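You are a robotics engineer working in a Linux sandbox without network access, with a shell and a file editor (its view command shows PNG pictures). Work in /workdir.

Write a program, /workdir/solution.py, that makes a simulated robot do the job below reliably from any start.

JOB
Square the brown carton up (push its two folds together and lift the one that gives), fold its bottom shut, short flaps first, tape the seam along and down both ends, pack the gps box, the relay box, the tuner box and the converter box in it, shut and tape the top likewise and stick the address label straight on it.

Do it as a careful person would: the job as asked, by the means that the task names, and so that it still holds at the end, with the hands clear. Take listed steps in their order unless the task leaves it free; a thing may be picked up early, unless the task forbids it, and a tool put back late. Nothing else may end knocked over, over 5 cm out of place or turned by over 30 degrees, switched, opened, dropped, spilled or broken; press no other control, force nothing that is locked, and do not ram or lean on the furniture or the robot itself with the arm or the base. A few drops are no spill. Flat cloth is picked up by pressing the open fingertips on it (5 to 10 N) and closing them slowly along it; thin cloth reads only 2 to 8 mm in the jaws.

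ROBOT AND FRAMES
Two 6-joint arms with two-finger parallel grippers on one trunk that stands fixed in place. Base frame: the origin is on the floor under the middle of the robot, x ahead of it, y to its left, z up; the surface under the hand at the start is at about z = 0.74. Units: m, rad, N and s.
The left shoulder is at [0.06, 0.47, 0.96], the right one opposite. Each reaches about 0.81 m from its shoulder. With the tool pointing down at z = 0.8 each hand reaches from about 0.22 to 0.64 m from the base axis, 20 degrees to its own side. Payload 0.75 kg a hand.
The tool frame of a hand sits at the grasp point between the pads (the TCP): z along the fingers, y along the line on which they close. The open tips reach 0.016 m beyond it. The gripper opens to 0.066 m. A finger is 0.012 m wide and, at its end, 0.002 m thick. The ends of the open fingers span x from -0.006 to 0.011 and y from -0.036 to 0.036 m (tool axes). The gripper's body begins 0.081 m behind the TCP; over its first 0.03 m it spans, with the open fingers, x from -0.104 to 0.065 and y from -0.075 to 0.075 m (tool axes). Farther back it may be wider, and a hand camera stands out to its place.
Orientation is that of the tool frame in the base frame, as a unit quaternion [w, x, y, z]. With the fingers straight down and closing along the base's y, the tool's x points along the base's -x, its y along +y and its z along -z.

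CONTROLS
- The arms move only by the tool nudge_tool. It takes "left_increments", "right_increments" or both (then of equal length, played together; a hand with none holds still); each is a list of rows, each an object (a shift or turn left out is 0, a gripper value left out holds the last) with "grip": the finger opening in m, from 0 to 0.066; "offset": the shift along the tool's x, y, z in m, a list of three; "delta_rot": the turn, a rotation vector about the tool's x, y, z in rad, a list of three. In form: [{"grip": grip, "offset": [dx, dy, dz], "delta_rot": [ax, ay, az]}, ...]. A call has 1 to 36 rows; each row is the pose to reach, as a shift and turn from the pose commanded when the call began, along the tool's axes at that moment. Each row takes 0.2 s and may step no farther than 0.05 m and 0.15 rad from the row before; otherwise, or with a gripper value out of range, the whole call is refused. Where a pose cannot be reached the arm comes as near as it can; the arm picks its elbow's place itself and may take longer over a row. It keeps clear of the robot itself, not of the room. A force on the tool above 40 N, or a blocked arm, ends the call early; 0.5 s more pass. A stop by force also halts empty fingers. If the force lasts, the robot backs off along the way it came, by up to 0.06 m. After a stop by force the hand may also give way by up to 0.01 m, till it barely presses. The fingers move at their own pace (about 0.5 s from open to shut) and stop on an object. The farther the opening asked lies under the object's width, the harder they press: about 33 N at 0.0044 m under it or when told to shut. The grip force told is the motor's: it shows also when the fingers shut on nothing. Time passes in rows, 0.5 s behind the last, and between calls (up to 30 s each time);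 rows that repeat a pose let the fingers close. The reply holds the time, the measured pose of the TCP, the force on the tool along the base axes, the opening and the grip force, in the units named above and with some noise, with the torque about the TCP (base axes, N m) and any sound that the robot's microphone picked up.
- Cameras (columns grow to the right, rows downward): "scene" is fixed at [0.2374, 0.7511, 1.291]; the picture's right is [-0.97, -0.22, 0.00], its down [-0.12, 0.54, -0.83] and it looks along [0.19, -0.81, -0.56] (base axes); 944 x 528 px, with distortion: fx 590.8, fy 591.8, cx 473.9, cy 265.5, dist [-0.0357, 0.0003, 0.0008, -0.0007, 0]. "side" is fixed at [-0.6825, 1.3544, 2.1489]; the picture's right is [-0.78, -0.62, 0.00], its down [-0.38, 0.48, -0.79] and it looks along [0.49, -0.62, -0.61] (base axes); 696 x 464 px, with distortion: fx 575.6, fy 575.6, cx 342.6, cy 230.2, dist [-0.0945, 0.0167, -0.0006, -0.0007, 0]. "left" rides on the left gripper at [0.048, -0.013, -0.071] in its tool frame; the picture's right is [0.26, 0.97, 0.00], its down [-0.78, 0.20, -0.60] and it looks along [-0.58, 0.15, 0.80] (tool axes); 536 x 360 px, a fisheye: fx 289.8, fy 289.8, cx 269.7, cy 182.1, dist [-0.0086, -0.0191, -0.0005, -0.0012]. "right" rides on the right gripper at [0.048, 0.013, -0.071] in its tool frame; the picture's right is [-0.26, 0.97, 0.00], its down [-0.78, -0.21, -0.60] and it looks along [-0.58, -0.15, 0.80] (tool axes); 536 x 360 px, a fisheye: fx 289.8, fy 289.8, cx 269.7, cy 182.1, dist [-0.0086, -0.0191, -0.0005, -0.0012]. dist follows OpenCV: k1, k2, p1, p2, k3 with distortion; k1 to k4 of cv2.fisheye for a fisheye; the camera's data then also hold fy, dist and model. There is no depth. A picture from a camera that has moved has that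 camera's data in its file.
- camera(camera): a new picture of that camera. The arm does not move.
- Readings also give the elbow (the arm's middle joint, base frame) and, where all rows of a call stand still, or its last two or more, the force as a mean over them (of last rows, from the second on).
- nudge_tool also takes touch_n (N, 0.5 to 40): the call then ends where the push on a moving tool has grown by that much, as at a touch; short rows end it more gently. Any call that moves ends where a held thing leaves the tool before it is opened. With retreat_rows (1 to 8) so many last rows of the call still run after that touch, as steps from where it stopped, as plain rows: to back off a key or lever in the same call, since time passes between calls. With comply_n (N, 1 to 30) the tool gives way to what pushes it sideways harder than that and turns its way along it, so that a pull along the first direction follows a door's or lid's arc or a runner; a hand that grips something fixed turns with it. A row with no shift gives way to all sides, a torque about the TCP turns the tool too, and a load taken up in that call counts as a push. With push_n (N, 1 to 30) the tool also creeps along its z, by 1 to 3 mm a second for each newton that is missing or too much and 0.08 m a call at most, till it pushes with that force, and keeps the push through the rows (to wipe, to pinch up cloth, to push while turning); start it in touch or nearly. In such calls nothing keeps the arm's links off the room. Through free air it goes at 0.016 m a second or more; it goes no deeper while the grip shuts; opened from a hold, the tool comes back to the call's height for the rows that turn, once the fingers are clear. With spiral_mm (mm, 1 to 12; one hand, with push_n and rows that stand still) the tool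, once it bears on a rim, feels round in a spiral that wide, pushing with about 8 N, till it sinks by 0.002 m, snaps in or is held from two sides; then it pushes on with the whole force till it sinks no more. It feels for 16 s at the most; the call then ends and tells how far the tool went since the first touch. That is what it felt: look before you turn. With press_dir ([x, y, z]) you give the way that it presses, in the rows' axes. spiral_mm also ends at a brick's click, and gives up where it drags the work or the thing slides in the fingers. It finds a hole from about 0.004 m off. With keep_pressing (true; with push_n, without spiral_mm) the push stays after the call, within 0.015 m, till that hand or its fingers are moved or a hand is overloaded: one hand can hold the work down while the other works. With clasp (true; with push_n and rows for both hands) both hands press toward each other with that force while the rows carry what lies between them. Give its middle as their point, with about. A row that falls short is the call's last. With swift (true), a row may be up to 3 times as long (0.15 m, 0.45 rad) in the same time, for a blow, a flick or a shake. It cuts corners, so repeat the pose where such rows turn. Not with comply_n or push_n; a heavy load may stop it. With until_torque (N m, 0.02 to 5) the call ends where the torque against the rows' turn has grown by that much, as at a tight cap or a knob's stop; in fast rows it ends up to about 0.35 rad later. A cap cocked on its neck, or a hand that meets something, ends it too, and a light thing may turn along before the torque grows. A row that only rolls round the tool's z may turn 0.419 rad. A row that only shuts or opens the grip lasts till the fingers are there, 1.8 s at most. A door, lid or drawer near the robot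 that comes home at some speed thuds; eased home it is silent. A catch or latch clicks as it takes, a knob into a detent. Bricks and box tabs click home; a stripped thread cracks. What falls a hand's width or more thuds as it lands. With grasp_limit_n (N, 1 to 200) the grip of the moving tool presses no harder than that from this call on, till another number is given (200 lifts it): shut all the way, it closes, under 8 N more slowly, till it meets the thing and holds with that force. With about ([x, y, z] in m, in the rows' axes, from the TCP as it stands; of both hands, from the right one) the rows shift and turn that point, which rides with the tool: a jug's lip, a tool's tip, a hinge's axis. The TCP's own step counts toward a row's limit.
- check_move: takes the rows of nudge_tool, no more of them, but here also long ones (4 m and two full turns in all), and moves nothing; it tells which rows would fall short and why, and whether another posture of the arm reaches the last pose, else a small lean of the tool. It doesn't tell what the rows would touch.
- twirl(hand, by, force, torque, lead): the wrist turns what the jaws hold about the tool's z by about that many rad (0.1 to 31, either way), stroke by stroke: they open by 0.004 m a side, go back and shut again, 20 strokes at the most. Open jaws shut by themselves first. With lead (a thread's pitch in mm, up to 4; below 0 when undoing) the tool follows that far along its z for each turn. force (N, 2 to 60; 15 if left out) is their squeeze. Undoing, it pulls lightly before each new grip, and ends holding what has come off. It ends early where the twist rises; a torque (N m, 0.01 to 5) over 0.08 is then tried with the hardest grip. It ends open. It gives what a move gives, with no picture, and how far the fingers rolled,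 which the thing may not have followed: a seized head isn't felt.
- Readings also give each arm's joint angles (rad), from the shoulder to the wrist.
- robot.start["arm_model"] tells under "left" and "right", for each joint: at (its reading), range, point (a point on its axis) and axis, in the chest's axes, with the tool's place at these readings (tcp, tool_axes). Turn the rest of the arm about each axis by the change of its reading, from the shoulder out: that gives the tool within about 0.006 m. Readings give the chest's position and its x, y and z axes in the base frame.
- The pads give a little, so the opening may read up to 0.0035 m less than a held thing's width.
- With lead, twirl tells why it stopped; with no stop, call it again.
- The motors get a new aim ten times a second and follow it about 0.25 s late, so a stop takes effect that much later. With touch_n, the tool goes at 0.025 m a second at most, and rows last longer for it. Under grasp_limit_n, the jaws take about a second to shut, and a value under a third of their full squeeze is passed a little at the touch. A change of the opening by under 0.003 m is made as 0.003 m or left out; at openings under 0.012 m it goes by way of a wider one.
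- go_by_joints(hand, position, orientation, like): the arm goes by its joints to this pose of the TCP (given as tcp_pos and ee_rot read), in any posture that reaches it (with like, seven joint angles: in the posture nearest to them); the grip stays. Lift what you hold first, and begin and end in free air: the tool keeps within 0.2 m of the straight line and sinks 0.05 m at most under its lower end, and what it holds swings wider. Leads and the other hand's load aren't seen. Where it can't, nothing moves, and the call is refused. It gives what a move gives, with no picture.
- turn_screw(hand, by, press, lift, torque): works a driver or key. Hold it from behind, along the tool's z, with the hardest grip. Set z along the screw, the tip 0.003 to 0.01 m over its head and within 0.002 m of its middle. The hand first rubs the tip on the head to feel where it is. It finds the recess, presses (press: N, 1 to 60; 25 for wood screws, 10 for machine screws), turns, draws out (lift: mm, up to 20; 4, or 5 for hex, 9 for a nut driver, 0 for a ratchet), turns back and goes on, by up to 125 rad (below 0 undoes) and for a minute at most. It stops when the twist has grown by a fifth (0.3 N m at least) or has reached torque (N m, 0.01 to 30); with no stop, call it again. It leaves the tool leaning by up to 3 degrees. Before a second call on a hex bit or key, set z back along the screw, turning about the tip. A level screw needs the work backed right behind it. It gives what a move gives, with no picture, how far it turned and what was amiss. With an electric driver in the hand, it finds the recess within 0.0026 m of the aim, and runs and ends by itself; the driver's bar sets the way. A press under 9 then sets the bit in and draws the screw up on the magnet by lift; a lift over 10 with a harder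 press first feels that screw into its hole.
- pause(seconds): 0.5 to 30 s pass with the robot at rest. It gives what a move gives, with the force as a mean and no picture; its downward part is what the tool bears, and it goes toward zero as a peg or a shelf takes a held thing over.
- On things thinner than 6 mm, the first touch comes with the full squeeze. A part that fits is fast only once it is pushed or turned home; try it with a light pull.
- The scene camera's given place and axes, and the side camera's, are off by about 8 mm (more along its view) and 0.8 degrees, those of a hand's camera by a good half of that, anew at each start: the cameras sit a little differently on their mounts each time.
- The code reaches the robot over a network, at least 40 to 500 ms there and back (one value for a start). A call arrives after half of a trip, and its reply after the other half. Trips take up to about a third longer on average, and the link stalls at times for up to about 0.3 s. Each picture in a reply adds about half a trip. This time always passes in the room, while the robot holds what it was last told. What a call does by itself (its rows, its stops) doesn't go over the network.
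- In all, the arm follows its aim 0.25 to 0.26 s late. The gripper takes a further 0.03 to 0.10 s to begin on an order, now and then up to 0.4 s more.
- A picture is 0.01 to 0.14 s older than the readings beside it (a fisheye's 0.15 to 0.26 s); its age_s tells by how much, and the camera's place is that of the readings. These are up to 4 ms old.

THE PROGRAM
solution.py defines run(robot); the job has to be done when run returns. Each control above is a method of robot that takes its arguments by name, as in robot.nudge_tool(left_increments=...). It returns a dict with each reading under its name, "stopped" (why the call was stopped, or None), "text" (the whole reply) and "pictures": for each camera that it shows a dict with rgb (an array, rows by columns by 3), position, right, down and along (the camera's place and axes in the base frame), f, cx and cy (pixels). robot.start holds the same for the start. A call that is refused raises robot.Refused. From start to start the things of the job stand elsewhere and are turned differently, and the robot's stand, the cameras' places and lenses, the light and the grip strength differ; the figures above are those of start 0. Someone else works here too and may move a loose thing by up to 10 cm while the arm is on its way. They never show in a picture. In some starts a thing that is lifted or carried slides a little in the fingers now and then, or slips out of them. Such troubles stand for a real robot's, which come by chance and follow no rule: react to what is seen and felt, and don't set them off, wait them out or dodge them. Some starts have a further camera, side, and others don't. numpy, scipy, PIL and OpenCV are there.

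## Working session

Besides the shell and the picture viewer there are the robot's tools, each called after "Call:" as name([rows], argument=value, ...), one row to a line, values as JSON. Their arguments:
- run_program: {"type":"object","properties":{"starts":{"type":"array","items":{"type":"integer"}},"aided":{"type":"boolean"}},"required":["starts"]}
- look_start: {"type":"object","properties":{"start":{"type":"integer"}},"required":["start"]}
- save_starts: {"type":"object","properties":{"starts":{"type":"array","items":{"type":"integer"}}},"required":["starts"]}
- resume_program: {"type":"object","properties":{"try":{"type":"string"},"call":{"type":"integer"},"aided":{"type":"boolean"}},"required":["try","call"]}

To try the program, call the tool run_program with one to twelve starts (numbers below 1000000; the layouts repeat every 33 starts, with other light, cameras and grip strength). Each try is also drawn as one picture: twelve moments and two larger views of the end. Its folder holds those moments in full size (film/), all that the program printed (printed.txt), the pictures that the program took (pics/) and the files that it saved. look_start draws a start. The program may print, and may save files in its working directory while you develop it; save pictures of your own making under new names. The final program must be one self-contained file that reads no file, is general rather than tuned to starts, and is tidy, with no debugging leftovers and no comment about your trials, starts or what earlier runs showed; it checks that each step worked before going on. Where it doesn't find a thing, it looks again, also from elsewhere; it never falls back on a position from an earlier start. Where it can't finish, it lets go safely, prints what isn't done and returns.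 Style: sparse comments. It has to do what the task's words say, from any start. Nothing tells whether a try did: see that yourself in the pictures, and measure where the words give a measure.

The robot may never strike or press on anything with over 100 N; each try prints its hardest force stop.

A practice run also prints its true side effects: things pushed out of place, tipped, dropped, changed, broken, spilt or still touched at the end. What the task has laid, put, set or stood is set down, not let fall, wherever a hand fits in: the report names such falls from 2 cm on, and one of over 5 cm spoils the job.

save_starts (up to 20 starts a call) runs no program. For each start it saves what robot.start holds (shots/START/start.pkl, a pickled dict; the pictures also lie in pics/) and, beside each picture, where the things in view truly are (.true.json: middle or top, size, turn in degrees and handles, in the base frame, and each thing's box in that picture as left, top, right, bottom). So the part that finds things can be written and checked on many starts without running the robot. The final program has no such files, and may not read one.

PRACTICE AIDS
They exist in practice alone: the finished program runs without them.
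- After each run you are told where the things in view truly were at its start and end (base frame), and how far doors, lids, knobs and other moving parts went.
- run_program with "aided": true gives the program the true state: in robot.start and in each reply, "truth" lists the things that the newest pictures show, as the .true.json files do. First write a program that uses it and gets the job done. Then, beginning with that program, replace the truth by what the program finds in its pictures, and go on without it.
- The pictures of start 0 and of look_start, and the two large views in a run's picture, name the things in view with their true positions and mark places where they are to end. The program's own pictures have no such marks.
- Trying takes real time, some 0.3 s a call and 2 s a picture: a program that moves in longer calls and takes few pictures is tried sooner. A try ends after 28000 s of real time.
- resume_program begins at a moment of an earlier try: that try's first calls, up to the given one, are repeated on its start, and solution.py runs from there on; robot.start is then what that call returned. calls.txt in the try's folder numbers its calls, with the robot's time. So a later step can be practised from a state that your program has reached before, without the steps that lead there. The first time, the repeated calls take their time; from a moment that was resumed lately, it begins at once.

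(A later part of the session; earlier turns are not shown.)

```bash
cd /workdir && cat core.py
```

```text
from collections import namedtuple
from itertools import combinations, product

import cv2
import numpy as np
from numpy.linalg import norm
from scipy.optimize import least_squares
from scipy.spatial.transform import Rotation

HANDS = ("left", "right")
UP = np.array([0.0, 0.0, 1.0])


class Failed(Exception):
    pass


class Stopped(Failed):
    pass


# ---------------------------------------------------------------- geometry

def vec(*a):
    return np.array(a, float)


def unit(v):
    return v / norm(v, axis=-1, keepdims=True)


def wrap(deg, period=360):
    return (deg + period / 2) % period - period / 2


def cos(deg):
    return np.cos(np.radians(deg))


def sin(deg):
    return np.sin(np.radians(deg))


def rot(v):
    return cv2.Rodrigues(np.asarray(v, float))[0]


def rotvec(R):
    return Rotation.from_matrix(R).as_rotvec()


def Rx(deg):
    c, s = cos(deg), sin(deg)
    return np.array([[1, 0, 0], [0, c, -s], [0, s, c]])


def Ry(deg):
    c, s = cos(deg), sin(deg)
    return np.array([[c, 0, s], [0, 1, 0], [-s, 0, c]])


def Rz(deg):
    c, s = cos(deg), sin(deg)
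    return np.array([[c, -s, 0], [s, c, 0], [0, 0, 1]])


def pose(p=(0, 0, 0), R=np.eye(3)):
    T = np.eye(4)
    T[:3, :3], T[:3, 3] = R, p
    return T


def inv(T):
    return pose(-T[:3, :3].T @ T[:3, 3], T[:3, :3].T)


def apply(T, points):
    return np.asarray(points, float) @ T[:3, :3].T + T[:3, 3]


def shifted(T, d):
    return pose(T[:3, 3] + d, T[:3, :3])


def heading(v):
    return np.degrees(np.arctan2(v[1], v[0]))


def blend(A, B, t):
    Ra = A[:3, :3]
    return pose(A[:3, 3] * (1 - t) + B[:3, 3] * t, Ra @ rot(rotvec(Ra.T @ B[:3, :3]) * t))


def gap(A, B):
    return norm(A[:3, 3] - B[:3, 3]), norm(rotvec(A[:3, :3].T @ B[:3, :3]))


def pointing(azimuth, pitch, roll=0):
    """Tool attitude; at roll 0 the jaws close level and the camera is underneath."""
    return Rz(azimuth) @ Ry(pitch + 90) @ Rz(roll)


def tips_at(p, R, side=0.0):
    """Tool pose that puts the finger ends, or a point `side` along the jaws from them, at p."""
    return pose(p - R @ vec(0, side, TIP), R)


# -------------------------------------------------------------- kinematics

SIDE = {"left": -1, "right": 1}
SHOULDER = {"left": vec(0.06, 0.47, 0.96), "right": vec(0.06, -0.47, 0.96)}
UPPER, FORE, HAND = np.hypot(0.3, 0.05955), 0.3, 0.1997
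CRANK = np.arctan2(0.05955, 0.3)
LOW = vec(-3.05, -1.81, 0.04, -3.05, -1.83, -3.05)
HIGH = vec(3.05, 1.22, 3.10, 3.05, 2.19, 3.05)
TIP, OPEN = 0.016, 0.066
# How the soft joints come to rest beside their aim: a fixed part, and a part for each N m of the arm's weight.
SAG = np.array([[0, 3.2, 3.3, 0, -1, 0], [0, 1.38, 0.91, 10, 8, 0]]) / 1000
DRAG = np.array([[2, 2.7, 3.7, 1.8, 2.4, 2], [0, 0.93, 0.71, 1.4, 2.2, 6]]) / 1000
STIFF = vec(70, 240, 225, 80, 190, 10)
NO_PUSH = np.zeros(3)


def forward(hand, q):
    s, d = SIDE[hand], np.degrees(q)
    waist = Rz(s * d[0])
    elbow = SHOULDER[hand] + UPPER * waist @ vec(np.sin(q[1] + CRANK), 0, np.cos(q[1] + CRANK))
    fore = waist @ Ry(d[1] + d[2] - 90)
    R = fore @ Rx(s * d[3]) @ Ry(d[4]) @ Rx(s * d[5]) @ Ry(90)
    return pose(elbow + FORE * fore[:, 0] + HAND * R[:, 2], R)


def inverse(hand, T, flip=1):
    s, R = SIDE[hand], T[:3, :3]
    w = T[:3, 3] - HAND * R[:, 2] - SHOULDER[hand]
    d = norm(w)
    if not 0.08 < d < UPPER + FORE - 0.002:
        return None
    yaw = np.arctan2(w[1], w[0])
    q1 = np.arccos(w[2] / d) - np.arccos((UPPER ** 2 + d * d - FORE ** 2) / (2 * UPPER * d)) - CRANK
    q2 = np.pi + CRANK - np.arccos((UPPER ** 2 + FORE ** 2 - d * d) / (2 * UPPER * FORE))
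    M = (Rz(np.degrees(yaw)) @ Ry(np.degrees(q1 + q2) - 90)).T @ R @ Ry(-90)
    return vec(s * yaw, q1, q2, s * np.arctan2(flip * M[1, 0], -flip * M[2, 0]),
               flip * np.arccos(np.clip(M[0, 0], -1, 1)), s * np.arctan2(flip * M[0, 1], flip * M[0, 2]))


def jacobian(hand, q, point):
    """How a point that rides with the tool moves with each joint."""
    def tips(q):
        return apply(forward(hand, q), point)
    return np.column_stack([(tips(q + d) - tips(q - d)) / 2e-4 for d in 1e-4 * np.eye(6)])


def own_weight(hand, q):
    upper, fore = 6.3 * np.sin(q[1] + CRANK), 2.9 * np.sin(q[1] + q[2])
    return vec(0, upper + fore, fore, 0, 0, 0) - 9.3 * jacobian(hand, q, (0, 0, -0.11))[2]


class Arm:
    """One arm. Poses are true ones: the readings corrected by `offsets` and `shift`."""

    def __init__(self, hand):
        self.hand = hand
        self.offsets, self.shift = np.zeros(6), np.zeros(3)
        self.trim, self.slip, self.push = np.zeros(6), np.zeros(6), NO_PUSH
        self.working, self.burden, self.grip = vec(0, 0, TIP), None, OPEN
        self.mount = self.read = self.aim = self.sent = self.width = self.force = None

    def true_pose(self, q):
        return shifted(forward(self.hand, q + self.offsets), self.shift)

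    def postures(self, T, flip=0):
        found = [inverse(self.hand, shifted(T, -self.shift), f) for f in ((flip,) if flip else (1, -1))]
        found = [q - self.offsets for q in found if q is not None]
        return [q for q in found if np.all(q > LOW + 0.02) and np.all(q < HIGH - 0.02)]

    def need(self, T, near=(0, 0, 0, 0, 0, 0), flip=0):
        found = self.postures(T, flip)
        if not found:
            raise Failed("the %s hand cannot reach %s" % (self.hand, T[:3, 3].round(3)))
        return min(found, key=lambda q: norm(q - near))

    def follow(self, T, last):
        """The next joints on a path. Where the wrist is nearly straight, the attitude yields a little."""
        q = self.need(T, last)
        if np.abs(q - last).max() < 0.2:
            return q

        def miss(x):
            D = inv(T) @ self.true_pose(x)
            return np.r_[D[:3, 3] + (D[:3, :3] - np.eye(3)) @ self.working, 0.03 * rotvec(D[:3, :3]), 0.002 * (x - last)]
        fit = least_squares(miss, np.clip(last, LOW + 0.02, HIGH - 0.02), bounds=(LOW, HIGH), max_nfev=8)
        if norm(fit.fun[:6]) > 0.005:
            raise Failed("the %s wrist would pass its limit" % self.hand)
        return fit.x

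    @property
    def at(self):
        return self.true_pose(self.read)

    @property
    def goal(self):
        return self.true_pose(self.aim)

    @property
    def lag(self):
        return self.goal[:3, 3] - self.at[:3, 3]

    def command(self, q, push=NO_PUSH):
        """The pose to send so that the arm stands at q and bears on the work with `push`."""
        self.slip = np.clip(self.slip + (q - self.aim) / 0.004, -1, 1)
        self.aim, self.push = q, push
        torque = jacobian(self.hand, q, self.working).T @ push if push.any() else 0
        if self.burden:
            weight, centre = self.burden
            torque = torque + jacobian(self.hand, q, centre)[2] * weight
        weight = own_weight(self.hand, q)
        drag = (DRAG[0] + DRAG[1] * np.abs(weight - torque)) * self.slip
        return forward(self.hand, q - SAG[0] - SAG[1] * weight + drag + self.trim + torque / STIFF)


Way = namedtuple("Way", "pose grip push", defaults=(None, NO_PUSH))


class Bot:
    def __init__(self, robot):
        self.robot = robot
        self.arm = {h: Arm(h) for h in HANDS}
        self.left, self.right = self.arm["left"], self.arm["right"]
        self.take(robot.start)
        for h in HANDS:
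            self.sync(h)

    def take(self, reply):
        self.reply = reply
        for h, arm in self.arm.items():
            arm.read = np.delete(reply[h + "_joint angles"], 2)
            arm.width = reply[h + "_gripper_width"]
            arm.force = np.array(reply[h + "_ft_force"])

    def sync(self, hand):
        """Rows count from the commanded pose, so give the arm a known one where it stands."""
        self.jump(hand, self.arm[hand].read)

    def jump(self, hand, q):
        arm = self.arm[hand]
        arm.aim, arm.slip, arm.trim = arm.read, np.zeros(6), np.zeros(6)
        arm.sent = arm.command(q)
        x, y, z, w = Rotation.from_matrix(arm.sent[:3, :3]).as_quat().tolist()
        self.take(self.robot.go_by_joints(hand=hand, position=arm.sent[:3, 3].tolist(), orientation=[w, x, y, z],
                                          like=np.insert(q, 2, 0).tolist()))

    def play(self, rows, **options):
        """rows: for each hand, equally many (joints, grip, push)."""
        for first in range(0, len(next(iter(rows.values()))), 36):
            call = {}
            for h, part in rows.items():
                arm, base = self.arm[h], inv(self.arm[h].sent)
                call[h + "_increments"] = out = []
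                for q, grip, push in part[first:first + 36]:
                    arm.sent = arm.command(q, push)
                    step = base @ arm.sent
                    out.append({"offset": step[:3, 3].tolist(), "delta_rot": rotvec(step[:3, :3]).tolist()})
                    if grip is not None and grip != arm.grip:
                        out[-1]["grip"] = arm.grip = float(np.clip(grip, 0, OPEN))
            self.take(self.robot.nudge_tool(**call, **options))
            why = self.reply["stopped"] or next((k for k in self.reply if "out of reach" in k), None)
            if why:
                for h in rows:
                    self.sync(h)
                raise Stopped(why)
        for h in rows:
            arm = self.arm[h]
            if abs(arm.aim[3] - arm.read[3]) > 1:
                arm.aim = arm.need(arm.goal, arm.read)

    def swing(self, flips={}, **paths):
        """Through free air, joint by joint; flips may tell for a hand which way its wrist is to bend."""
        for speed in (0.17, 0.1, 0.06):
            try:
                return self.move(speed, True, flips, **paths)
            except Stopped:
                if speed < 0.1:
                    raise

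    def move(self, speed=0.17, by_joints=False, flips={}, hold=1, squeeze=None, **paths):
        """Each hand gets a pose, a Way or a list of them; the hands pass their waypoints together."""
        paths = {h: [w if isinstance(w, Way) else Way(w) for w in (p if isinstance(p, list) else [p])]
                 for h, p in paths.items()}
        rows = {h: [(self.arm[h].aim, self.arm[h].grip, self.arm[h].push)] for h in paths}
        for k in range(max(map(len, paths.values()))):
            ends = {h: p[min(k, len(p) - 1)] for h, p in paths.items()}
            far, turn = np.max([gap(self.arm[h].true_pose(rows[h][-1][0]), w.pose) for h, w in ends.items()], axis=0)
            steps = 12 if by_joints else 1 + int(max(far / 0.02, turn / 0.06))
            legs = {h: self.leg(self.arm[h], rows[h][-1][0], w.pose, steps, by_joints, flips.get(h, 0))
                    for h, w in ends.items()}
            clock = np.cumsum([0, *np.max([self.pace(self.arm[h], legs[h], speed) for h in paths], axis=0)])
            n = max(1, int(clock[-1] + 0.95)) + max(int(norm(w.push - rows[h][-1][2]) / 3) for h, w in ends.items())
            for h, w in ends.items():
                _, grip, push = rows[h][-1]
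                wider = 0 if w.grip is None else w.grip - grip
                for t in np.arange(1, n + 1) / n:
                    q = vec(*(np.interp(t * clock[-1], clock, joint) for joint in legs[h].T))
                    rows[h].append((q, grip + wider * t, push + (w.push - push) * t))
        self.play({h: r[1:] + r[-1:] * hold for h, r in rows.items()}, **({"grasp_limit_n": squeeze} if squeeze else {}))

    @staticmethod
    def leg(arm, q, T, steps, by_joints, flip):
        if by_joints:
            qs = np.linspace(q, arm.need(T, q / 3, flip), steps + 1)
            tips = np.array([forward(arm.hand, q)[:3, 3] for q in qs]) - SHOULDER[arm.hand]
            dip = np.linspace(tips[0, 2], tips[-1, 2], steps + 1) - tips[:, 2]
            qs[:, 1] -= np.maximum(dip, 0) / norm(tips[:, :2], axis=1)
            return qs
        qs, start = [q], arm.true_pose(q)
        for k in range(steps):
            qs.append(arm.follow(blend(start, T, (k + 1) / steps), qs[-1]))
        return np.array(qs)

    @staticmethod
    def pace(arm, qs, speed):
        """Rows for each step of a leg. Far out the arm droops, and must go slowly so as not to count as blocked."""
        Ts = np.array([forward(arm.hand, q) for q in qs])
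        far, turn = np.transpose([gap(a, b) for a, b in zip(Ts, Ts[1:])])
        rise = np.diff(Ts[:, 2, 3]) / (far + 1e-9)
        droop = vec(*(own_weight(arm.hand, q)[1] for q in qs[1:])) ** 2 * (0.00023 if arm.burden else 0.00016)
        speed = np.clip((0.053 - droop * (0.6 + 0.4 * rise)) / 0.25, 0.02, speed)
        return np.max([far / (0.2 * speed), turn / 0.11, np.abs(np.diff(qs, axis=0)).max(1) / 0.2], axis=0) + 1e-6

    def settle(self, *hands, tol=0.001):
        """In free air, trim away what is left between aim and reading."""
        for _ in range(2):
            arms = [self.arm[h] for h in hands if norm(self.arm[h].lag) > tol]
            for arm in arms:
                arm.trim = np.clip(arm.trim + 0.8 * (arm.aim - arm.read), -0.03, 0.03)
            if arms:
                self.play({arm.hand: [(arm.aim, None, NO_PUSH)] * 2 for arm in arms})

    def bear(self, hand, push, reach=0.02):
        """Press on what the hand touches, following it by up to `reach` where it gives way."""
        arm, way, gone = self.arm[hand], unit(push), 0.0
        for _ in range(4):
            step = min(-arm.lag @ way, reach - gone)
            if abs(step) < 0.001 and np.allclose(arm.push, push):
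                break
            gone += step
            self.move(speed=0.05, **{hand: Way(shifted(arm.goal, way * step), push=push)})
```

```bash
cd /workdir && cat see.py cal.py model.py
```

```text
# ------------------------------------------------------------------ vision

FINGER = np.array([(x, y, z) for z, xs, ys in ((0.018, (-0.007, 0.012), (-0.001, 0.004)),
                                               (-0.045, (-0.024, 0.019), (0.001, 0.026)),
                                               (-0.067, (-0.03, 0.02), (0.001, 0.05))) for x in xs for y in ys])


class View:
    """A picture of a hand's fisheye camera, placed by the calibrated arm."""

    def __init__(self, arm, picture):
        self.arm, self.read, self.width, self.rgb = arm, arm.read, arm.width, np.asarray(picture["rgb"])
        self.f, self.c = vec(picture["f"], picture["fy"]), vec(picture["cx"], picture["cy"])
        self.bend = np.r_[picture["dist"][::-1], 1]
        if arm.mount is None:
            axes = Rotation.from_matrix(np.column_stack([picture[k] for k in ("right", "down", "along")]))
            arm.mount = inv(forward(arm.hand, arm.read)) @ pose(picture["position"], axes.as_matrix())

    @property
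    def frame(self):
        return self.arm.true_pose(self.read) @ self.arm.mount

    def pixels(self, local):
        r = np.hypot(local[..., 0], local[..., 1]) + 1e-9
        angle = np.minimum(np.arctan2(r, local[..., 2]), 1.3)
        return local[..., :2] * (angle * np.polyval(self.bend, angle ** 2) / r)[..., None] * self.f + self.c

    def project(self, points):
        return self.pixels(apply(inv(self.frame), points))

    def rays(self, pixels):
        """Directions in the camera's axes."""
        u = (pixels - self.c) / self.f
        r = angle = norm(u, axis=-1) + 1e-9
        for _ in range(6):
            angle = r / np.polyval(self.bend, angle ** 2)
        return np.concatenate([u * (np.sin(angle) / r)[..., None], np.cos(angle)[..., None]], -1)

    def free(self):
        """Where neither the fingers nor the lens's rim are in the way."""
        mask = np.zeros(self.rgb.shape[:2], np.uint8)
        cv2.circle(mask, self.c.astype(int).tolist(), 282, 1, -1)
        for s in (1, -1):
            corners = apply(inv(self.arm.mount), (FINGER + vec(0, self.width / 2, 0)) * vec(1, s, 1))
            for part in (corners[:8], corners[4:]):
                cloud = np.linspace(part[:, None], part[None], 6).reshape(-1, 3)
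                cv2.fillConvexPoly(mask, cv2.convexHull(self.pixels(cloud).astype(np.int32)), 0)
        return cv2.erode(mask, np.ones((7, 7)), borderValue=0)


# ------------------------------------------------------------- calibration

# Joint angles, the same for both arms, from which the table is seen in many attitudes.
SURVEY = [(0.69, 0.47, 1.0, 0.1, 1.83, 0.53), (0.8, 0.11, 1.45, 0.37, 1.32, 0.76), (0.95, -0.17, 2.25, -0.67, 0.9, 0.41),
          (0.8, 0.23, 1.28, -0.11, 1.43, 1.76), (0.57, 0.38, 1.15, 0.69, 1.23, 2.26), (-0.16, -0.17, 2.24, 1.14, 1.23, 0.73),
          (0.62, 0.22, 1.86, 1.36, 0.6, 1.23), (1.14, 0.04, 2.24, 1.62, -0.77, 1.04), (0.13, -0.15, 1.95, 0.02, 1.47, 0.13),
          (0.49, 0.15, 1.49, 0.08, 1.65, 0.49)]
# The spread of an arm's joint offsets, of its foot's shift and of its camera's shift and turn.
SPREAD = np.repeat([0.02, 0.05, 0.001, 0.005, 0.01], 3)


def features(view):
    grey = cv2.cvtColor(view.rgb, cv2.COLOR_RGB2GRAY)
    grey = np.clip(grey * (190 / np.percentile(grey, 90)), 0, 255).astype(np.uint8)
    points, looks = cv2.SIFT_create(1500, contrastThreshold=0.012).detectAndCompute(grey, view.free())
    if len(points) < 2:
        return np.zeros((2, 3)), np.zeros((2, 128), np.float32)
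    return view.rays(vec(*(p.pt for p in points))), np.sqrt(looks / looks.sum(1, keepdims=True))


def matches(views):
    """Rays that meet the same point: the two views' numbers, and the ray in each."""
    found, pairs = [features(v) for v in views], []
    for i, j in combinations(range(len(views)), 2):
        alike = found[i][1] @ found[j][1].T
        rows, best = np.arange(len(alike)), alike.argmax(1)
        first, mutual = alike[rows, best], alike.argmax(0)[best] == rows
        alike[rows, best] = 0
        keep = mutual & (1 - first < 0.7 * (1 - alike.max(1)))
        u, v, A, B = found[i][0][keep], found[j][0][best[keep]], views[i].frame, views[j].frame
        keep = np.abs(np.cross(u @ A[:3, :3].T, v @ B[:3, :3].T) @ unit(A[:3, 3] - B[:3, 3])) < 0.15
        u, v = u[keep], v[keep]
        if len(u) >= 12:
            keep = cv2.findEssentialMat(u[:, :2] / u[:, 2:], v[:, :2] / v[:, 2:], np.eye(3), cv2.RANSAC, 0.999, 0.005)[1]
            keep = np.flatnonzero(keep)
            if len(keep) >= 12:
                pairs += [(i, j, u[k], v[k]) for k in keep[::1 + len(keep) // 80]]
    return [np.array(column) for column in zip(*pairs)]


def calibrate(arms, views):
    """Sets each arm's offsets so that matched rays meet. Returns how many then do."""
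    pairs = matches(views)
    if not pairs:
        return 0
    I, J, U, V = pairs
    mounts = [arm.mount for arm in arms]

    def misses(x):
        for arm, mount, p in zip(arms, mounts, x.reshape(2, -1) * SPREAD):
            arm.offsets, arm.shift, arm.mount = p[:6], p[6:9], mount @ pose(p[9:12], rot(p[12:]))
        T = np.array([view.frame for view in views])
        u, v = np.einsum("nij,nj->ni", T[I, :3, :3], U), np.einsum("nij,nj->ni", T[J, :3, :3], V)
        base = T[I, :3, 3] - T[J, :3, 3]
        nu, nv = np.cross(u, base), np.cross(v, base)
        return views[0].f[0] * (nu * v).sum(1) / np.sqrt((nu * nu + nv * nv).sum(1) + 1e-12)
    x = np.zeros(2 * len(SPREAD))
    for scale in (16, 12, 8, 5, 3, 2, 1, 0.7, 0.7, 0.7):
        miss = misses(x)
        slope = np.column_stack([(misses(x + d) - miss) / 1e-3 for d in 1e-3 * np.eye(len(x))])
        weighted = slope.T * 0.2 / (scale ** 2 + miss ** 2)
        x -= np.linalg.solve(weighted @ slope + np.eye(len(x)), weighted @ miss + x)
    return int((np.abs(misses(x)) < 1).sum())


def look(b, *hands):
    """Pictures taken at rest."""
    b.take(b.robot.pause(seconds=0.5))
    return [View(b.arm[h], b.robot.camera(camera=h)["pictures"][h]) for h in hands]


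def survey(b):
    views = []
    for q in SURVEY:
        b.swing(flips=dict.fromkeys(HANDS, np.sign(q[4])),
               **{h: b.arm[h].true_pose(vec(*q)) for h in HANDS})
        views += look(b, *HANDS)
    return views


TABLE, TOP, BOTTOM = 0.74, 0.1025, 0.1765
Shape = namedtuple("Shape", "middle")
SHAPES = {"flat": Shape((0, -0.075, 0.02)), "tube": Shape((-0.125, 0, 0.1)), "upside down": Shape((0, 0, 0.14)),
          "half shut below": Shape((0, 0, 0.14)), "shut below": Shape((0, 0, 0.12)), "on its side": Shape((-0.09, 0, 0.1)),
          "open": Shape((0, 0, 0.08)), "half shut": Shape((0, 0, 0.08)), "shut": Shape((0, 0, 0.06))}
Box = namedtuple("Box", "size")
BOXES = {"gps": Box((0.056, 0.052, 0.032)), "relay": Box((0.078, 0.052, 0.026)), "tuner": Box((0.098, 0.036, 0.024)),
         "converter": Box((0.07, 0.046, 0.036))}
```

```bash
cd /workdir && sed -n 1,300p job.py
```

```text
# ----------------------------------------------------------------- looking

def vantage(hand, spot, far=0.17, turn=0):
    azimuth = heading(spot - SHOULDER[hand]) + turn * SIDE[hand]
    return tips_at(spot + Rz(azimuth) @ vec(-far, 0, 0.21), pointing(azimuth, 73))


def rise(b, spot, *hands, far=0.17, turn=0):
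    b.swing(flips=dict.fromkeys(hands, 1), **{h: Way(vantage(h, spot, far, turn), OPEN) for h in hands})


def seek(b, what, find, spot, *hands, far=0.17):
    """Looks at a spot from above, and then from elsewhere, until `find` has an answer."""
    views = []
    for farther, higher, turn in ((0, 0, 0), (0.04, 0.04, 18), (0.08, 0.02, -12)):
        rise(b, spot + UP * higher, *hands, far=far + farther, turn=turn)
        views += look(b, *hands)
        found = find(views)
        if found is not None:
            return found
    raise Failed("%s is not to be seen" % what)


def inspect(b, near, *states, hands=HANDS, far=0.17):
    """Finds the carton, and tells in which of the states it is."""
    spot = apply(near, SHAPES[states[0]].middle)
    state, b.carton = seek(b, "the carton", lambda views: find_carton(views, near, states), spot, *hands, far=far)
    show(b, 'seen ' + state)  #D
    return state


def advance(b, before, after, step, tries=3):
    """Repeats a step until the carton is seen in the state that it leads to."""
    for attempt in range(tries):
        if inspect(b, step(attempt), after, before) == after:
            return
    raise Failed("the carton stays %s" % before)


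def clearance(discs, F, low, high):
    local = apply(inv(F), discs * vec(1, 1, 0))[:, :2]
    return (norm(local - np.clip(local, low, high), axis=1) - discs[:, 2]).min()


def together(ways):
    return {h: [way[h] for way in ways] for h in HANDS}


# ---------------------------------------------------------------- squaring

CORNER = vec(0.0105, 0, TIP)


def corner_at(F, p, R, side=0.0, grip=0, push=NO_PUSH):
    """Puts the camera-side corner of the finger ends at p; all in the frame F."""
    return Way(F @ pose(vec(*p) - R @ (CORNER + vec(0, side, 0)), R), grip, F[:3, :3] @ push)


def room_for_flat(discs):
    """Where the flat carton lies well in reach with room for a finger at each fold."""
    def merit(place):
        x, y, yaw = place
        F = pose((x, y, TABLE), Rz(yaw))
        room = min(clearance(discs, F, (-0.126, -0.26), (0.126, 0.11)), clearance(discs, F, (-0.02, -0.3), (0.02, 0.13)))
        return min(room, 0.012) - 0.15 * abs(x - 0.445) - 0.05 * abs(y - 0.03) - 0.0004 * abs(yaw)
    x, y, yaw = max(product(np.arange(0.425, 0.49, 0.01), np.arange(-0.06, 0.1, 0.005), range(-12, 20, 4)), key=merit)
    return pose((x, y, TABLE), Rz(yaw))


def hover(b, ways):
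    """Brings the hands over the flat carton, and follows it if it is then seen elsewhere."""
    for _ in range(4):
        before = b.carton
        b.swing(flips=dict.fromkeys(HANDS, 1), **ways(before))
        seen = find_carton(look(b, *HANDS), before, ["flat"])
        if seen is None:
            inspect(b, before, "flat")
            continue
        b.carton = seen[1]
        if gap(before, b.carton)[0] < 0.015:
            return b.carton
    raise Failed("the flat carton is not where it was seen")


def drag(b, goal):
    def fingers(F, z, press=0):
        return {h: Way(F @ tips_at(vec(0, y, z), pointing(90 * SIDE[h], 81, 180)), 0, -UP * press)
                for h, y in (("left", 0.08), ("right", -0.2))}
    for _ in range(3):
        far, turn = gap(b.carton, goal)
        if far < 0.012 and turn < 0.06:
            return
        C = hover(b, lambda F: fingers(F, 0.1))
        beyond = shifted(goal, 0.008 * unit(goal[:3, 3] - C[:3, 3]))
        b.move(**fingers(C, 0.03))
        b.move(speed=0.05, **together([fingers(C, 0.01), fingers(C, 0.008, 7)]))
        b.move(speed=0.07, **together([fingers(beyond, 0.008, 7), fingers(goal, 0.008, 7), fingers(goal, 0.012)]))
        show(b, 'dragged')  #D
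        b.carton = goal
        b.move(**fingers(goal, 0.1))
        hover(b, lambda F: fingers(F, 0.1))


def square(b, attempt):
    """The left hand stops one fold while the right pushes the other and leads it up and over."""
    right = b.right

    def stop(F, y, z, pitch=78.5, push=NO_PUSH):
        return corner_at(F, (0, y, z), pointing(-90, pitch, 180), push=push)

    def lead(F, y, z, pitch=83, push=NO_PUSH):
        return corner_at(F, (0.005, y, z), pointing(90, pitch, 180), push=push)

    def corner(T):
        return apply(inv(C) @ T, CORNER)

    C = hover(b, lambda F: dict(left=stop(F, 0.116, 0.1), right=lead(F, -0.266, 0.1)))
    b.move(left=stop(C, 0.116, 0.02), right=lead(C, -0.266, 0.02))
    b.move(speed=0.04, left=stop(C, 0.116, 0.004, push=-UP * 7), right=lead(C, -0.266, 0.005))
    b.move(speed=0.03, right=lead(C, -0.25, 0.005, push=vec(0, 4, 0))); show(b, 'close up')

    # The finger must meet the fold between its two layers, so its height is felt from the table.
    y = corner(right.at)[1] - 0.004
    b.move(speed=0.04, right=[lead(C, y, 0.006), lead(C, y, 0.001, push=-UP * 3)])
    height = corner(right.at)[2] + (0.0042, 0.0034, 0.005)[attempt % 3]
    b.move(speed=0.03, right=shifted(right.goal, UP * (height - corner(right.goal)[2] - 0.003)))
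    for _ in range(7):
        missing = height - corner(right.at)[2]
        if missing < 0.0005:
            break
        b.move(speed=0.03, right=shifted(right.goal, UP * min(0.8 * missing, 0.004)))
    b.play({"right": [(right.aim + vec(turn, 0, 0, 0, 0, 0), None, NO_PUSH) for turn in (0.01, 0.02, 0.03, 0.04, 0.05, 0.05)]})
    print('   height %.1f over %.1f' % (height * 1000, (corner(right.at)[2] - height) * 1000))  #D
    _, y, z = corner(right.at)

    def arc(a, force, slid=0.0, pitch=83, slant=1.0, up=0.0):
        return lead(C, y + 0.15 * (1 - cos(a)) - slid, z + 0.15 * sin(a) - 0.005 + 0.003 * min(a / 45, 1) + up, pitch,
                    vec(0, cos(a * slant), -sin(a * slant)) * force)

    def back(a, force, slid, pitch, up=0.0):
        return stop(C, 0.116 - slid - up * cos(a), 0.007 + up * sin(a), pitch, vec(0, -force, 0))

    def span():
        return norm(corner(right.at) - corner(b.left.at))

    b.move(speed=0.04, right=[Way(right.at, push=C[:3, 1] * 7), arc(12, 8, slant=0)])
    flat = span()
    for a in (12, 28):
        b.move(speed=0.04, hold=2, right=arc(a, 20, slant=0.5), left=stop(C, 0.116, 0.004, push=vec(0, -8.4, -4)))
        show(b, 'push %.1f' % ((flat - span()) * 1000))  #D
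    if flat - span() < 0.006:
        b.move(speed=0.05, right=lead(C, y - 0.004, z + 0.005), left=stop(C, 0.118, 0.006))
        b.move(right=lead(C, y - 0.004, 0.12), left=stop(C, 0.118, 0.12))
        return C
    slid = np.clip(C[1, 3] + 0.045, 0, 0.12)
    b.move(speed=0.06, right=[arc(30, 7), arc(40, 7, slid / 3), arc(50, 7, slid / 1.5, 80), arc(60, 8, slid, 77), arc(72, 12, slid, 75), arc(84, 17, slid, 75)],
           left=[back(30, 6, 0, 75), back(40, 7, slid / 3, 73), back(50, 7, slid / 1.5, 73), back(60, 7, slid, 70), back(72, 6, slid, 64, 0.005),
                 back(84, 4, slid, 57, 0.02)]); show(b, 'arc84')

    # From here the table's friction holds the carton. The creases spring back, so the walls go well past upright.
    b.move(speed=0.1, left=stop(C, 0.15 - slid, 0.05, 57), right=arc(96, 17, slid, 75)); show(b, 'arc96')
    b.move(left=stop(C, 0.26 - slid, 0.2, 57))
    b.move(speed=0.06, hold=12, right=[arc(108, 11, slid, 75), arc(120, 6, slid, 75), arc(135, 4, slid, 75)]); show(b, 'arc135')
    b.move(speed=0.08, right=[arc(120, 0, slid, 75, up=0.005), arc(100, 0, slid, 75, up=0.03)])
    b.move(right=arc(90, 0, slid + 0.04, 75, up=0.08))
    return C @ pose((0.1255, -slid, 0))


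# ----------------------------------------------------------------- turning

def pinch(K, pitch, grip=None, back=0.0, press=0):
    """Both hands at the short flaps."""
    R = pointing(0, pitch)
    return {h: Way(K @ pose(vec(0, -SIDE[h] * 0.11, 0) - back * R[:, 2], R), grip, -UP * press) for h in HANDS}


def stand_up(b, goal, length):
    """Takes the lying carton by its near short flaps and turns it up over its far edge."""
    start, end = b.carton, goal @ pose((-0.078, 0, 0))

    def flaps(F, tilt):
        return F @ pose(Ry(tilt) @ vec(-length, 0, 0.078))

    def carried(t):
        F = shifted(blend(start, end, np.clip(1.25 * t - 0.25, 0, 1)), UP * 0.025 * min(1, 4 * t))
        return pinch(flaps(F, (105 - low) * t), low + (105 - low) * t)

    # The flatter the hands begin, the farther they can turn it; near the robot its platform is in their way.
    lying = flaps(start, 0)
    low = np.interp(lying[0, 3] - 0.11 * abs(lying[1, 0]), (0.28, 0.32), (46, 31))
    b.swing(**pinch(shifted(lying, UP * 0.1), 48, 0.05, 0.07))
    b.move(**pinch(lying, 48, back=0.05))
    b.settle(*HANDS)
    b.move(speed=0.08, **together([pinch(lying, 48, back=0.01), pinch(lying, low)]))
    b.move(hold=5, squeeze=20, **pinch(lying, low, 0)); show(b, 'pinched %.1f %.1f low %d' % (b.left.width * 1000, b.right.width * 1000, low))
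    b.move(speed=0.1, **together([carried(t) for t in np.arange(1, 9) / 8])); show(b, 'carried')
    b.move(speed=0.04, **pinch(flaps(end, 105 - low), 105, press=4)); show(b, 'foot')
    b.move(speed=0.06, squeeze=8, **together([pinch(flaps(end, tilt), pitch, press=4) for tilt, pitch in
                                               zip(np.linspace(105 - low, 90, 4), (105, 104, 100, 94))])); show(b, 'rolled')
    b.move(**pinch(flaps(end, 90), 92))
    b.move(hold=3, squeeze=200, **pinch(flaps(end, 90), 88, 0.04))
    b.move(**pinch(flaps(end, 90), 70, back=0.06))
    return goal


def lay_down(b):
    """Clasps the standing carton between the finger ends, about which it swings on to its side."""
    start, end = b.carton @ pose((0.078, 0, 0)), pose((0.325, -0.04, TABLE), Rz(5))

    def clasp(F, tilt, lift=0.0, half=0.112, squeeze=0.0, press=0.0):
        K, ways = F @ pose(Ry(tilt) @ vec(-0.125, 0, 0.1315) + UP * lift), {}
        for h, s in SIDE.items():
            R = Ry(min(tilt, 60) - 15) @ pointing(90 * s, 8)
            ways[h] = Way(K @ pose(vec(0, -s * half, 0) - R @ vec(-0.0055, 0, TIP), R), 0, s * squeeze * K[:3, 1] - UP * press)
        return ways

    b.swing(flips={"left": -1, "right": 1}, **clasp(start, 0, 0.12, 0.15))
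    b.move(**clasp(start, 0, 0, 0.135))
    b.settle(*HANDS)
    b.move(speed=0.05, **together([clasp(start, 0), clasp(start, 0, squeeze=8)])); show(b, 'clasped')
    b.move(speed=0.1, **together([clasp(blend(start, end, t), 62 * t, 0.02, squeeze=8) for t in np.linspace(0, 1, 6)])); show(b, 'turned')
    b.move(speed=0.06, **together([clasp(end, a, squeeze=6, press=1.5) for a in (62, 72, 81, 90)]))
    b.move(speed=0.05, **together([clasp(end, 90), clasp(end, 90, half=0.14)]))
    b.move(**clasp(end, 90, 0.13, 0.16))
    return end @ pose((0.18, 0, 0))


def carry(b, goal, rim):
    def flaps(F, up=0.0, grip=None, back=0.0):
        K = F @ pose((0.012, 0, rim + 0.0575 + up))
        return {h: pinch(K, 74 - 12 * s, grip, back)[h] for h, s in SIDE.items()}
    start = b.carton
    b.swing(**flaps(start, 0.01, 0.04, 0.05))
    b.settle(*HANDS)
    b.move(speed=0.08, **together([flaps(start, back=0.04), flaps(start)]))
    b.move(hold=5, squeeze=20, **flaps(start, grip=0)); show(b, 'pinched %.1f %.1f' % (b.left.width * 1000, b.right.width * 1000))
    b.move(speed=0.08, **together([flaps(blend(start, goal, t), 0.015) for t in np.linspace(0, 1, 4)]))
    b.move(speed=0.05, **flaps(goal))
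    b.move(hold=3, squeeze=200, **flaps(goal, grip=0.04))
    b.move(**flaps(goal, back=0.045))
    return goal


# ----------------------------------------------------------------- folding

SPAN = 0.052
HOLD = pose((0, 0.065, 0), Rz(-30))


def fold_shorts(b, rim):
    """Both at once, so that the carton stays put, and so far in that they spring back to level."""
    B = shifted(b.carton, UP * rim)

    def shorts(a, r, force=0.0, up=0.0):
        y, z = 0.11 - r * sin(a) + 0.002 * cos(a), -0.0035 + r * cos(a) + 0.002 * sin(a) + up
        pitch, skew = np.interp(a, (100, 150), (42, 70)), np.interp(a, (0, 80), (25, 0))
        return {h: corner_at(B, (0, -s * y, z), pointing(azimuth, pitch), push=vec(0, s * cos(a), -sin(a)) * force)
                for (h, s), azimuth in zip(SIDE.items(), (-90, 90 - skew))}

    b.swing(**shorts(-35, 0.09, up=0.07))
    b.move(**shorts(-35, 0.075))
    b.move(speed=0.12, **together([shorts(a, np.interp(a, (90, 150), (0.05, 0.025)), np.interp(a, (0, 20, 90, 155), (0, 3, 4, 9)))
                                   for a in (*range(-15, 141, 15), 155)])); show(b, 'shorts in')
    b.take(b.robot.pause(seconds=12))
    b.move(**together([shorts(120, 0.03), shorts(80, 0.047), shorts(20, 0.11), shorts(0, 0.14)]))
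    return b.carton


def astride(B, z, force=0):
    """The left hand's open fingers, one on each long flap."""
    return corner_at(B @ HOLD, (0, 0, z), pointing(-90, 40), 0, SPAN, -UP * force)


def fold_longs(b, rim):
    """Each hand hooks one long flap down; the left then holds both."""
    B = shifted(b.carton, UP * rim)

    def longs(a, force=0.0, up=0.0, out=0.0):
        slope, lap = min(18, 90 - a), np.interp(a, (0, 70), (0.02, 0.035))
        x = 0.075 - 0.075 * sin(a) + 0.002 * cos(a) + lap * cos(slope)
        z = 0.075 * cos(a) + 0.002 * sin(a) - lap * sin(slope) + up
        return {h: corner_at(B @ pose(R=Rz(turn)), (x, -0.06 - out, z), pointing(60, 24), 0.002,
                             push=vec(-sin(slope), 0, -cos(slope)) * force) for h, turn in (("left", 180), ("right", 0))}

    b.swing(flips={"left": -1}, **longs(0, up=0.05, out=0.015))
    b.move(**longs(0, up=0.015))
    b.settle(*HANDS)
    for part in (((0, 2), (10, 5), (22, 7)), ((35, 7), (50, 6)), ((65, 6), (80, 9), (90, 12))):
        b.move(speed=0.08, **together([longs(a, force) for a, force in part]))
    show(b, '90')  #D
    near = (-SPAN / 2 - 0.002, 0, 0.003)
    b.move(speed=0.08, left=[corner_at(B @ HOLD, near, pointing(-90, *turn), push=-UP * 11) for turn in ((35, 0), (38, 12))])
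    b.move(speed=0.02, left=corner_at(B @ HOLD, near, pointing(-90, 38, 12), near[0], SPAN, -UP * 11))
    b.move(speed=0.05, left=[astride(B, 0.003, 12), astride(B, 0.003, 18)])
    b.move(right=[longs(90, up=0.02)["right"], longs(90, up=0.08, out=0.04)["right"]]); show(b, 'held %.1f' % (b.left.lag[2] * 1000))
    return b.carton
```

```bash
cd /workdir && sed -n 300,570p job.py
```

```text
# ------------------------------------------------------------------ taping

# The tool's pose in the gun's frame, whose origin is the roller and whose x runs from the handle forward.
GRASP = pose((-0.192, 0.033, -0.005), pointing(0, 90, 180))


def gun_turn(azimuth, dip, up=90):
    return Rz(azimuth) @ Ry(dip) @ Rx(up)


def rolled(home, t):
    """The gun is too heavy to be lifted lying, so it is drawn near and rolled up on its nose first."""
    R = gun_turn(heading(home[:3, 0]) - 25 * t * t, 55 * t ** 0.8, 8 + 82 * t)
    flat, place = abs(R[2, 2]), home[:2, 3]
    place = place + (np.clip(place, (0, -0.42), (0.63, 0)) - place) * min(t / 0.3, 1)
    return pose((*place, TABLE + 0.029 * flat + 0.0125 * np.sqrt(1 - flat ** 2)), R)


def hanging(home):
    return pose(rolled(home, 1)[:3, 3] + vec(-0.08, 0, 0.11), gun_turn(-50, 90))


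def fetch_gun(b):
    right = b.right
    b.gun = seek(b, "the tape gun", find_gun, apply(b.gun, (-0.14, 0.05, 0)), "right", far=0.12)
    T = pose((b.gun @ GRASP)[:3, 3], (rolled(b.gun, 0) @ GRASP)[:3, :3])
    b.swing(flips={"right": -1}, right=T @ pose((0, 0, -0.19)))
    b.move(right=Way(T @ pose((0, 0, -0.09)), 0.055))
    b.settle("right")
    find_gun(look(b, "right"))  #D
    b.move(speed=0.08, right=T)
    b.move(hold=5, squeeze=200, right=Way(T, 0)); show(b, 'gripped %.1f %.1f' % (right.width * 1000, b.reply['right_gripper_force']))
    b.move(speed=0.1, right=[rolled(b.gun, t) @ GRASP for t in (0.05, 0.15, 0.3, 0.45, 0.6, 0.75, 0.9, 1)])
    right.trim, right.burden, right.working = np.zeros(6), (3.5, apply(inv(GRASP), (-0.115, 0.05, 0))), inv(GRASP)[:3, 3]
    b.move(right=hanging(b.gun) @ GRASP); show(b, 'gun up')
    b.held = find_held(look(b, *HANDS), right.at)


def return_gun(b):
    right = b.right
    b.move(right=[hanging(b.gun) @ b.held, shifted(rolled(b.gun, 1), UP * 0.03) @ b.held])
    b.move(speed=0.06, right=shifted(rolled(b.gun, 1), UP * 0.002) @ b.held)
    right.burden, right.working = None, vec(0, 0, TIP)
    b.move(speed=0.1, right=[rolled(b.gun, t) @ b.held for t in (0.9, 0.75, 0.6, 0.45, 0.3, 0.15, 0.05, 0)]); show(b, 'lying', ['right'])
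    b.move(speed=0.05, hold=3, right=Way(shifted(right.goal, -UP * 0.002), 0.055))
    b.move(right=right.goal @ pose((0, 0, -0.19)))
    rise(b, apply(b.gun, (-0.14, 0.05, 0)), "right", far=0.12)


def heard(b, sound):
    return str(b.reply.get("heard", "")).count(sound)


def tape(b, rim):
    """Up the right end, along the seam and down the left end, where the blade cuts it."""
    B = shifted(b.carton, UP * rim)

    def roller(y, z, dip, along=0.0, up=0.0):
        return Way(B @ pose((0, y, z), gun_turn(-90, dip)) @ b.held, push=B[:3, :3] @ vec(0, along, up))

    def aside(x, y, z, force=0):
        return corner_at(B, (x, y, z), pointing(-135, 35), push=-UP * force)

    def say(t): show(b, t, ['right']); gun_show(b, b.held, B)  #D
    b.move(right=[roller(-0.17, 0.0, 110), roller(-0.14, -0.038, 130)]); say('at wall')
    b.held = find_held(look(b, *HANDS), b.right.at)
    b.move(speed=0.04, right=roller(-0.124, -0.038, 130, 6)); say('on wall')
    b.move(speed=0.04, right=roller(-0.124, -0.01, 130, 4.5, 3)); say('up wall')
    b.move(speed=0.05, right=[roller(-0.128, 0, 130, 0, 3), roller(-0.126, 0.03, 125, 0, 3), roller(-0.1, 0.028, 110, 2, 2),
                              roller(-0.092, 0.0145, 100, 1, -7)]); say('on top')
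    b.move(speed=0.05, right=[roller(0, 0.0145, 90, 1, -8), roller(0, 0.0145, 90, -1, -10)]); say('along')

    # The roller holds the flaps while the left hand makes way and steadies the carton from the side.
    b.move(speed=0.05, left=[astride(B, 0.004), astride(B, 0.025)])
    b.move(left=[shifted(astride(B, 0.03).pose, B[:3, 1] * 0.02), aside(0.056, 0.07, 0.025)])
    b.move(speed=0.06, left=aside(0.056, 0.06, 0.003, 18))
    b.move(speed=0.05, right=roller(0.095, 0.0145, 55, 0, -7)); say('end')
    b.move(speed=0.04, right=[roller(0.105, 0.0145, 48, 0, -5), roller(0.135, 0.02, 35), roller(0.137, -0.003, 17)])

    # On this end the gun gives way in the grip, so the roller's height is reckoned from how near the hand comes to the wall.
    z, force, rips, length = -0.003, 6.0, heard(b, "rip"), norm(b.held[:2, 3])
    for _ in range(9):
        dip = np.interp(z, (-0.034, -0.003), (24, 16))
        b.move(speed=0.02, right=roller(0.122, z, dip, -force, -1))
        rips += heard(b, "rip")
        _, out, up = apply(inv(B), b.right.at[:3, 3])
        depth = np.sqrt(length ** 2 - (out - 0.126) ** 2) - up; say('down %.0f %d' % (depth * 1000, rips))
        if depth > 0.039:
            break
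        if rips < 1 + int(depth > 0.021) and force < 9:
            force += 1.5
        else:
            z -= min(0.011, 0.042 - depth)
    b.move(speed=0.04, right=[roller(0.13, z, dip), roller(0.14, -0.03, 50)])
    b.move(speed=0.1, right=[roller(0.16, -0.02, 55), roller(0.16, 0.07, 55)]); say('cut')
    cut = heard(b, "snap")
    b.move(right=[roller(0.05, 0.08, 70), roller(-0.14, 0.07, 90)], left=[aside(0.056, 0.06, 0.003), aside(0.07, 0.11, 0.08)])
    if not cut and not heard(b, "snap"):
        print("NOT CUT")


def close(b, rim, gaping, tucked, shut):
    inspect(b, carry(b, BENCH, rim), gaping)
    advance(b, gaping, tucked, lambda attempt: fold_shorts(b, rim))
    fold_longs(b, rim)
    inspect(b, b.carton, shut, hands=["right"])
    fetch_gun(b)
    tape(b, rim)
    return_gun(b)
    if inspect(b, b.carton, shut, tucked) != shut:
        raise Failed("the tape does not hold")


# ----------------------------------------------------------------- packing

# How far ahead of its middle a box is held; its place along the carton, its tilt going in, and what it comes to lie on.
PLACES = {"gps": (0.016, -0.004, 0, 0.004), "relay": (0.025, 0.056, 16, 0.008), "tuner": (0.035, -0.058, -16, 0.008),
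          "converter": (0.016, -0.004, 0, 0.036)}


def pack(b, name):
    left, (_, width, height), (ahead, place, tilt, floor) = b.left, BOXES[name].size, PLACES[name]
    R = pointing(0, 64)
    hold = tips_at(vec(ahead, 0, height - 0.008), R)
    box = seek(b, "the %s box" % name, lambda views: find_box(views, name), b.tray[:3, 3], "left", far=0.12)
    if box[:3, 0] @ (box[:3, 3] - SHOULDER["left"]) < 0:
        box = box @ pose(R=Rz(180))
    S = box @ hold
    b.swing(left=S @ pose((0, 0, -0.11)))
    b.settle("left")
    find_box(look(b, "left"), name)  #D
    b.move(speed=0.1, left=[shifted(S, UP * 0.03), S])
    b.move(hold=5, left=Way(S, width - 0.006)); show(b, name + ' w %.1f' % (left.width * 1000), ['left'])
    b.move(left=[shifted(S, UP * 0.03), shifted(S, UP * 0.2)])

    def inside(z, back=0.0):
        return b.carton @ pose((0.045 - ahead - back, place, z), Rx(tilt)) @ pose((0, 0, -height / 2)) @ hold

    low = floor + height / 2 + (0.014 if tilt else 0.002)
    b.swing(left=inside(0.215, 0.02))
    b.settle("left")
    look(b, "left")  #D
    b.move(speed=0.1, left=[inside(0.13), inside(low + 0.025)])
    b.move(speed=0.05, left=inside(low)); show(b, 'low w %.1f' % (left.width * 1000), ['left'])
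    if norm(left.lag) > 0.004:
        b.move(left=left.at)
    b.move(hold=3, left=Way(left.goal, width + 0.008))
    b.move(speed=0.12, left=[inside(0.13), inside(0.22, 0.02)])
    inspect(b, b.carton, "open", far=0.12, hands=["left"])
    box_show(name)  #D


def room_for_packing(discs):
    places = [pose((0.375, y, TABLE), Rz(-5)) for y in np.arange(0.03, -0.06, -0.005)]
    return next((F for F in places if clearance(discs, F, (-0.08, -0.11), (0.08, 0.11)) > 0.02), places[-1])


# --------------------------------------------------------------- labelling

ASIDE = 0.034


def by_corner(L, pitch, up=0.0):
    """The right hand, from the side, at the label's free end."""
    R = Rx(pitch) @ pointing(-85, 0, -90)
    return L @ pose(vec(-0.047, 0.018, up) - R @ vec(0.0025, 0, TIP), R)


def take_label(b):
    L = seek(b, "the label", find_label, b.label[:3, 3], "right", far=0.1)
    b.swing(right=Way(shifted(by_corner(L, 30, 0.1), L[:3, 1] * 0.05), 0.03))
    b.move(right=shifted(by_corner(L, 30), L[:3, 1] * 0.04))
    b.settle("right")
    find_label(look(b, "right"))  #D
    b.move(speed=0.05, right=by_corner(L, 30))
    b.move(hold=5, squeeze=200, right=Way(by_corner(L, 30), 0))
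    b.move(speed=0.06, right=[by_corner(L, 30, 0.04), by_corner(L, 30, 0.12)]); label_show('taken')
    look(b, "right")  #D


def thumb(B, hand, x, y, z, grip=0, force=0):
    s = SIDE[hand]
    return corner_at(B, (x, -s * y, z), pointing(90 * s, 36), 0, grip, -UP * force)


def stick_label(b):
    inspect(b, b.carton, "shut", hands=["left"], far=0.2)
    B = shifted(b.carton, UP * TOP)
    L = B @ pose((ASIDE, 0, 0.0035), Rz(90))
    b.swing(right=by_corner(L, 24, 0.11))
    b.settle("right"); label_show('above', B)
    look(b, *HANDS)  #D
    b.swing(left=thumb(B, "left", 0.04, 0.1, 0.1))
    b.move(speed=0.06, right=by_corner(L, 24, 0.035))
    b.move(speed=0.03, right=by_corner(L, 24, 0.004)); label_show('down', B)
    b.move(left=thumb(B, "left", 0.04, 0.02, 0.03))
    b.move(speed=0.05, left=thumb(B, "left", 0.04, 0.02, 0.004, force=8))
    b.move(hold=3, right=Way(shifted(b.right.goal, UP * 0.003), 0.008))
    b.move(speed=0.04, right=shifted(b.right.goal, -B[:3, 0] * 0.05)); label_show('out', B)
    b.move(right=shifted(b.right.goal, -B[:3, 0] * 0.03 - B[:3, 1] * 0.06 + UP * 0.08),
           left=[thumb(B, "left", 0.04, 0.02, 0.004), thumb(B, "left", 0.04, 0.03, 0.03)])


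def smooth_label(b):
    """Both hands stroke outward at once, so that the carton stays put."""
    B = shifted(b.carton, UP * TOP)

    def thumbs(*place):
        return {h: thumb(B, h, ASIDE, *place) for h in HANDS}
    b.swing(**thumbs(0.05, 0.08))
    for grip in (0.05, 0.016):
        b.move(**thumbs(0.017, 0.02, grip))
        b.move(speed=0.04, **together([thumbs(0.017, 0.004, grip, 6), thumbs(0.05, 0.004, grip, 6),
                                       thumbs(0.05, 0.004, grip), thumbs(0.05, 0.02, grip)])); label_show('wiped', B); show(b, 'wiped')
    b.move(**thumbs(0.06, 0.08))


# ----------------------------------------------------------------- the job

BENCH = pose((0.385, -0.065, TABLE), Rz(45))


def prepare(b):
    views = survey(b)
    print('inliers', calibrate([b.left, b.right], views))
    b.gun, b.tray, b.label = find_gun(views), find_tray(views), find_label(views)
    b.carton = find_carton(views, pose((0.43, 0, TABLE)), ["flat"])[1]
    edge = [(0.09 * x, 0.125 * y, 0) for x, y in product(np.linspace(-1, 1, 9), repeat=2)]
    gun = apply(b.gun, [(-0.102, 0.06, 0), (-0.19, 0.033, 0), (-0.24, 0.033, 0), (-0.28, 0.033, 0), (-0.02, 0.02, 0)])
    b.discs = np.vstack([apply(b.tray, edge) * vec(1, 1, 0) + UP * 0.013,
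                         np.column_stack([gun[:, :2], (0.052, 0.02, 0.02, 0.02, 0.03)])])
    show(b, 'prepared')  #D


def make_square(b):
    drag(b, room_for_flat(b.discs))
    advance(b, "flat", "tube", lambda attempt: square(b, attempt), 6)


def make_bottom(b):
    advance(b, "tube", "upside down", lambda attempt: stand_up(b, pose((0.39, -0.04, TABLE), Rz(18)), 0.239))
    close(b, BOTTOM, "upside down", "half shut below", "shut below")


def turn_over(b):
    advance(b, "shut below", "on its side", lambda attempt: lay_down(b))
    advance(b, "on its side", "open", lambda attempt: stand_up(b, room_for_packing(b.discs), 0.168))


def fill(b):
    rise(b, apply(b.carton, (0, 0, 0.12)), "right", far=0.32)
    for name in BOXES:
        pack(b, name)


def make_top(b):
    inspect(b, b.carton, "open")
    close(b, TOP, "open", "half shut", "shut")


def address(b):
    take_label(b)
    stick_label(b)
    smooth_label(b)
    inspect(b, b.carton, "shut")


STEPS = (prepare, make_square, make_bottom, turn_over, fill, make_top, address)
```

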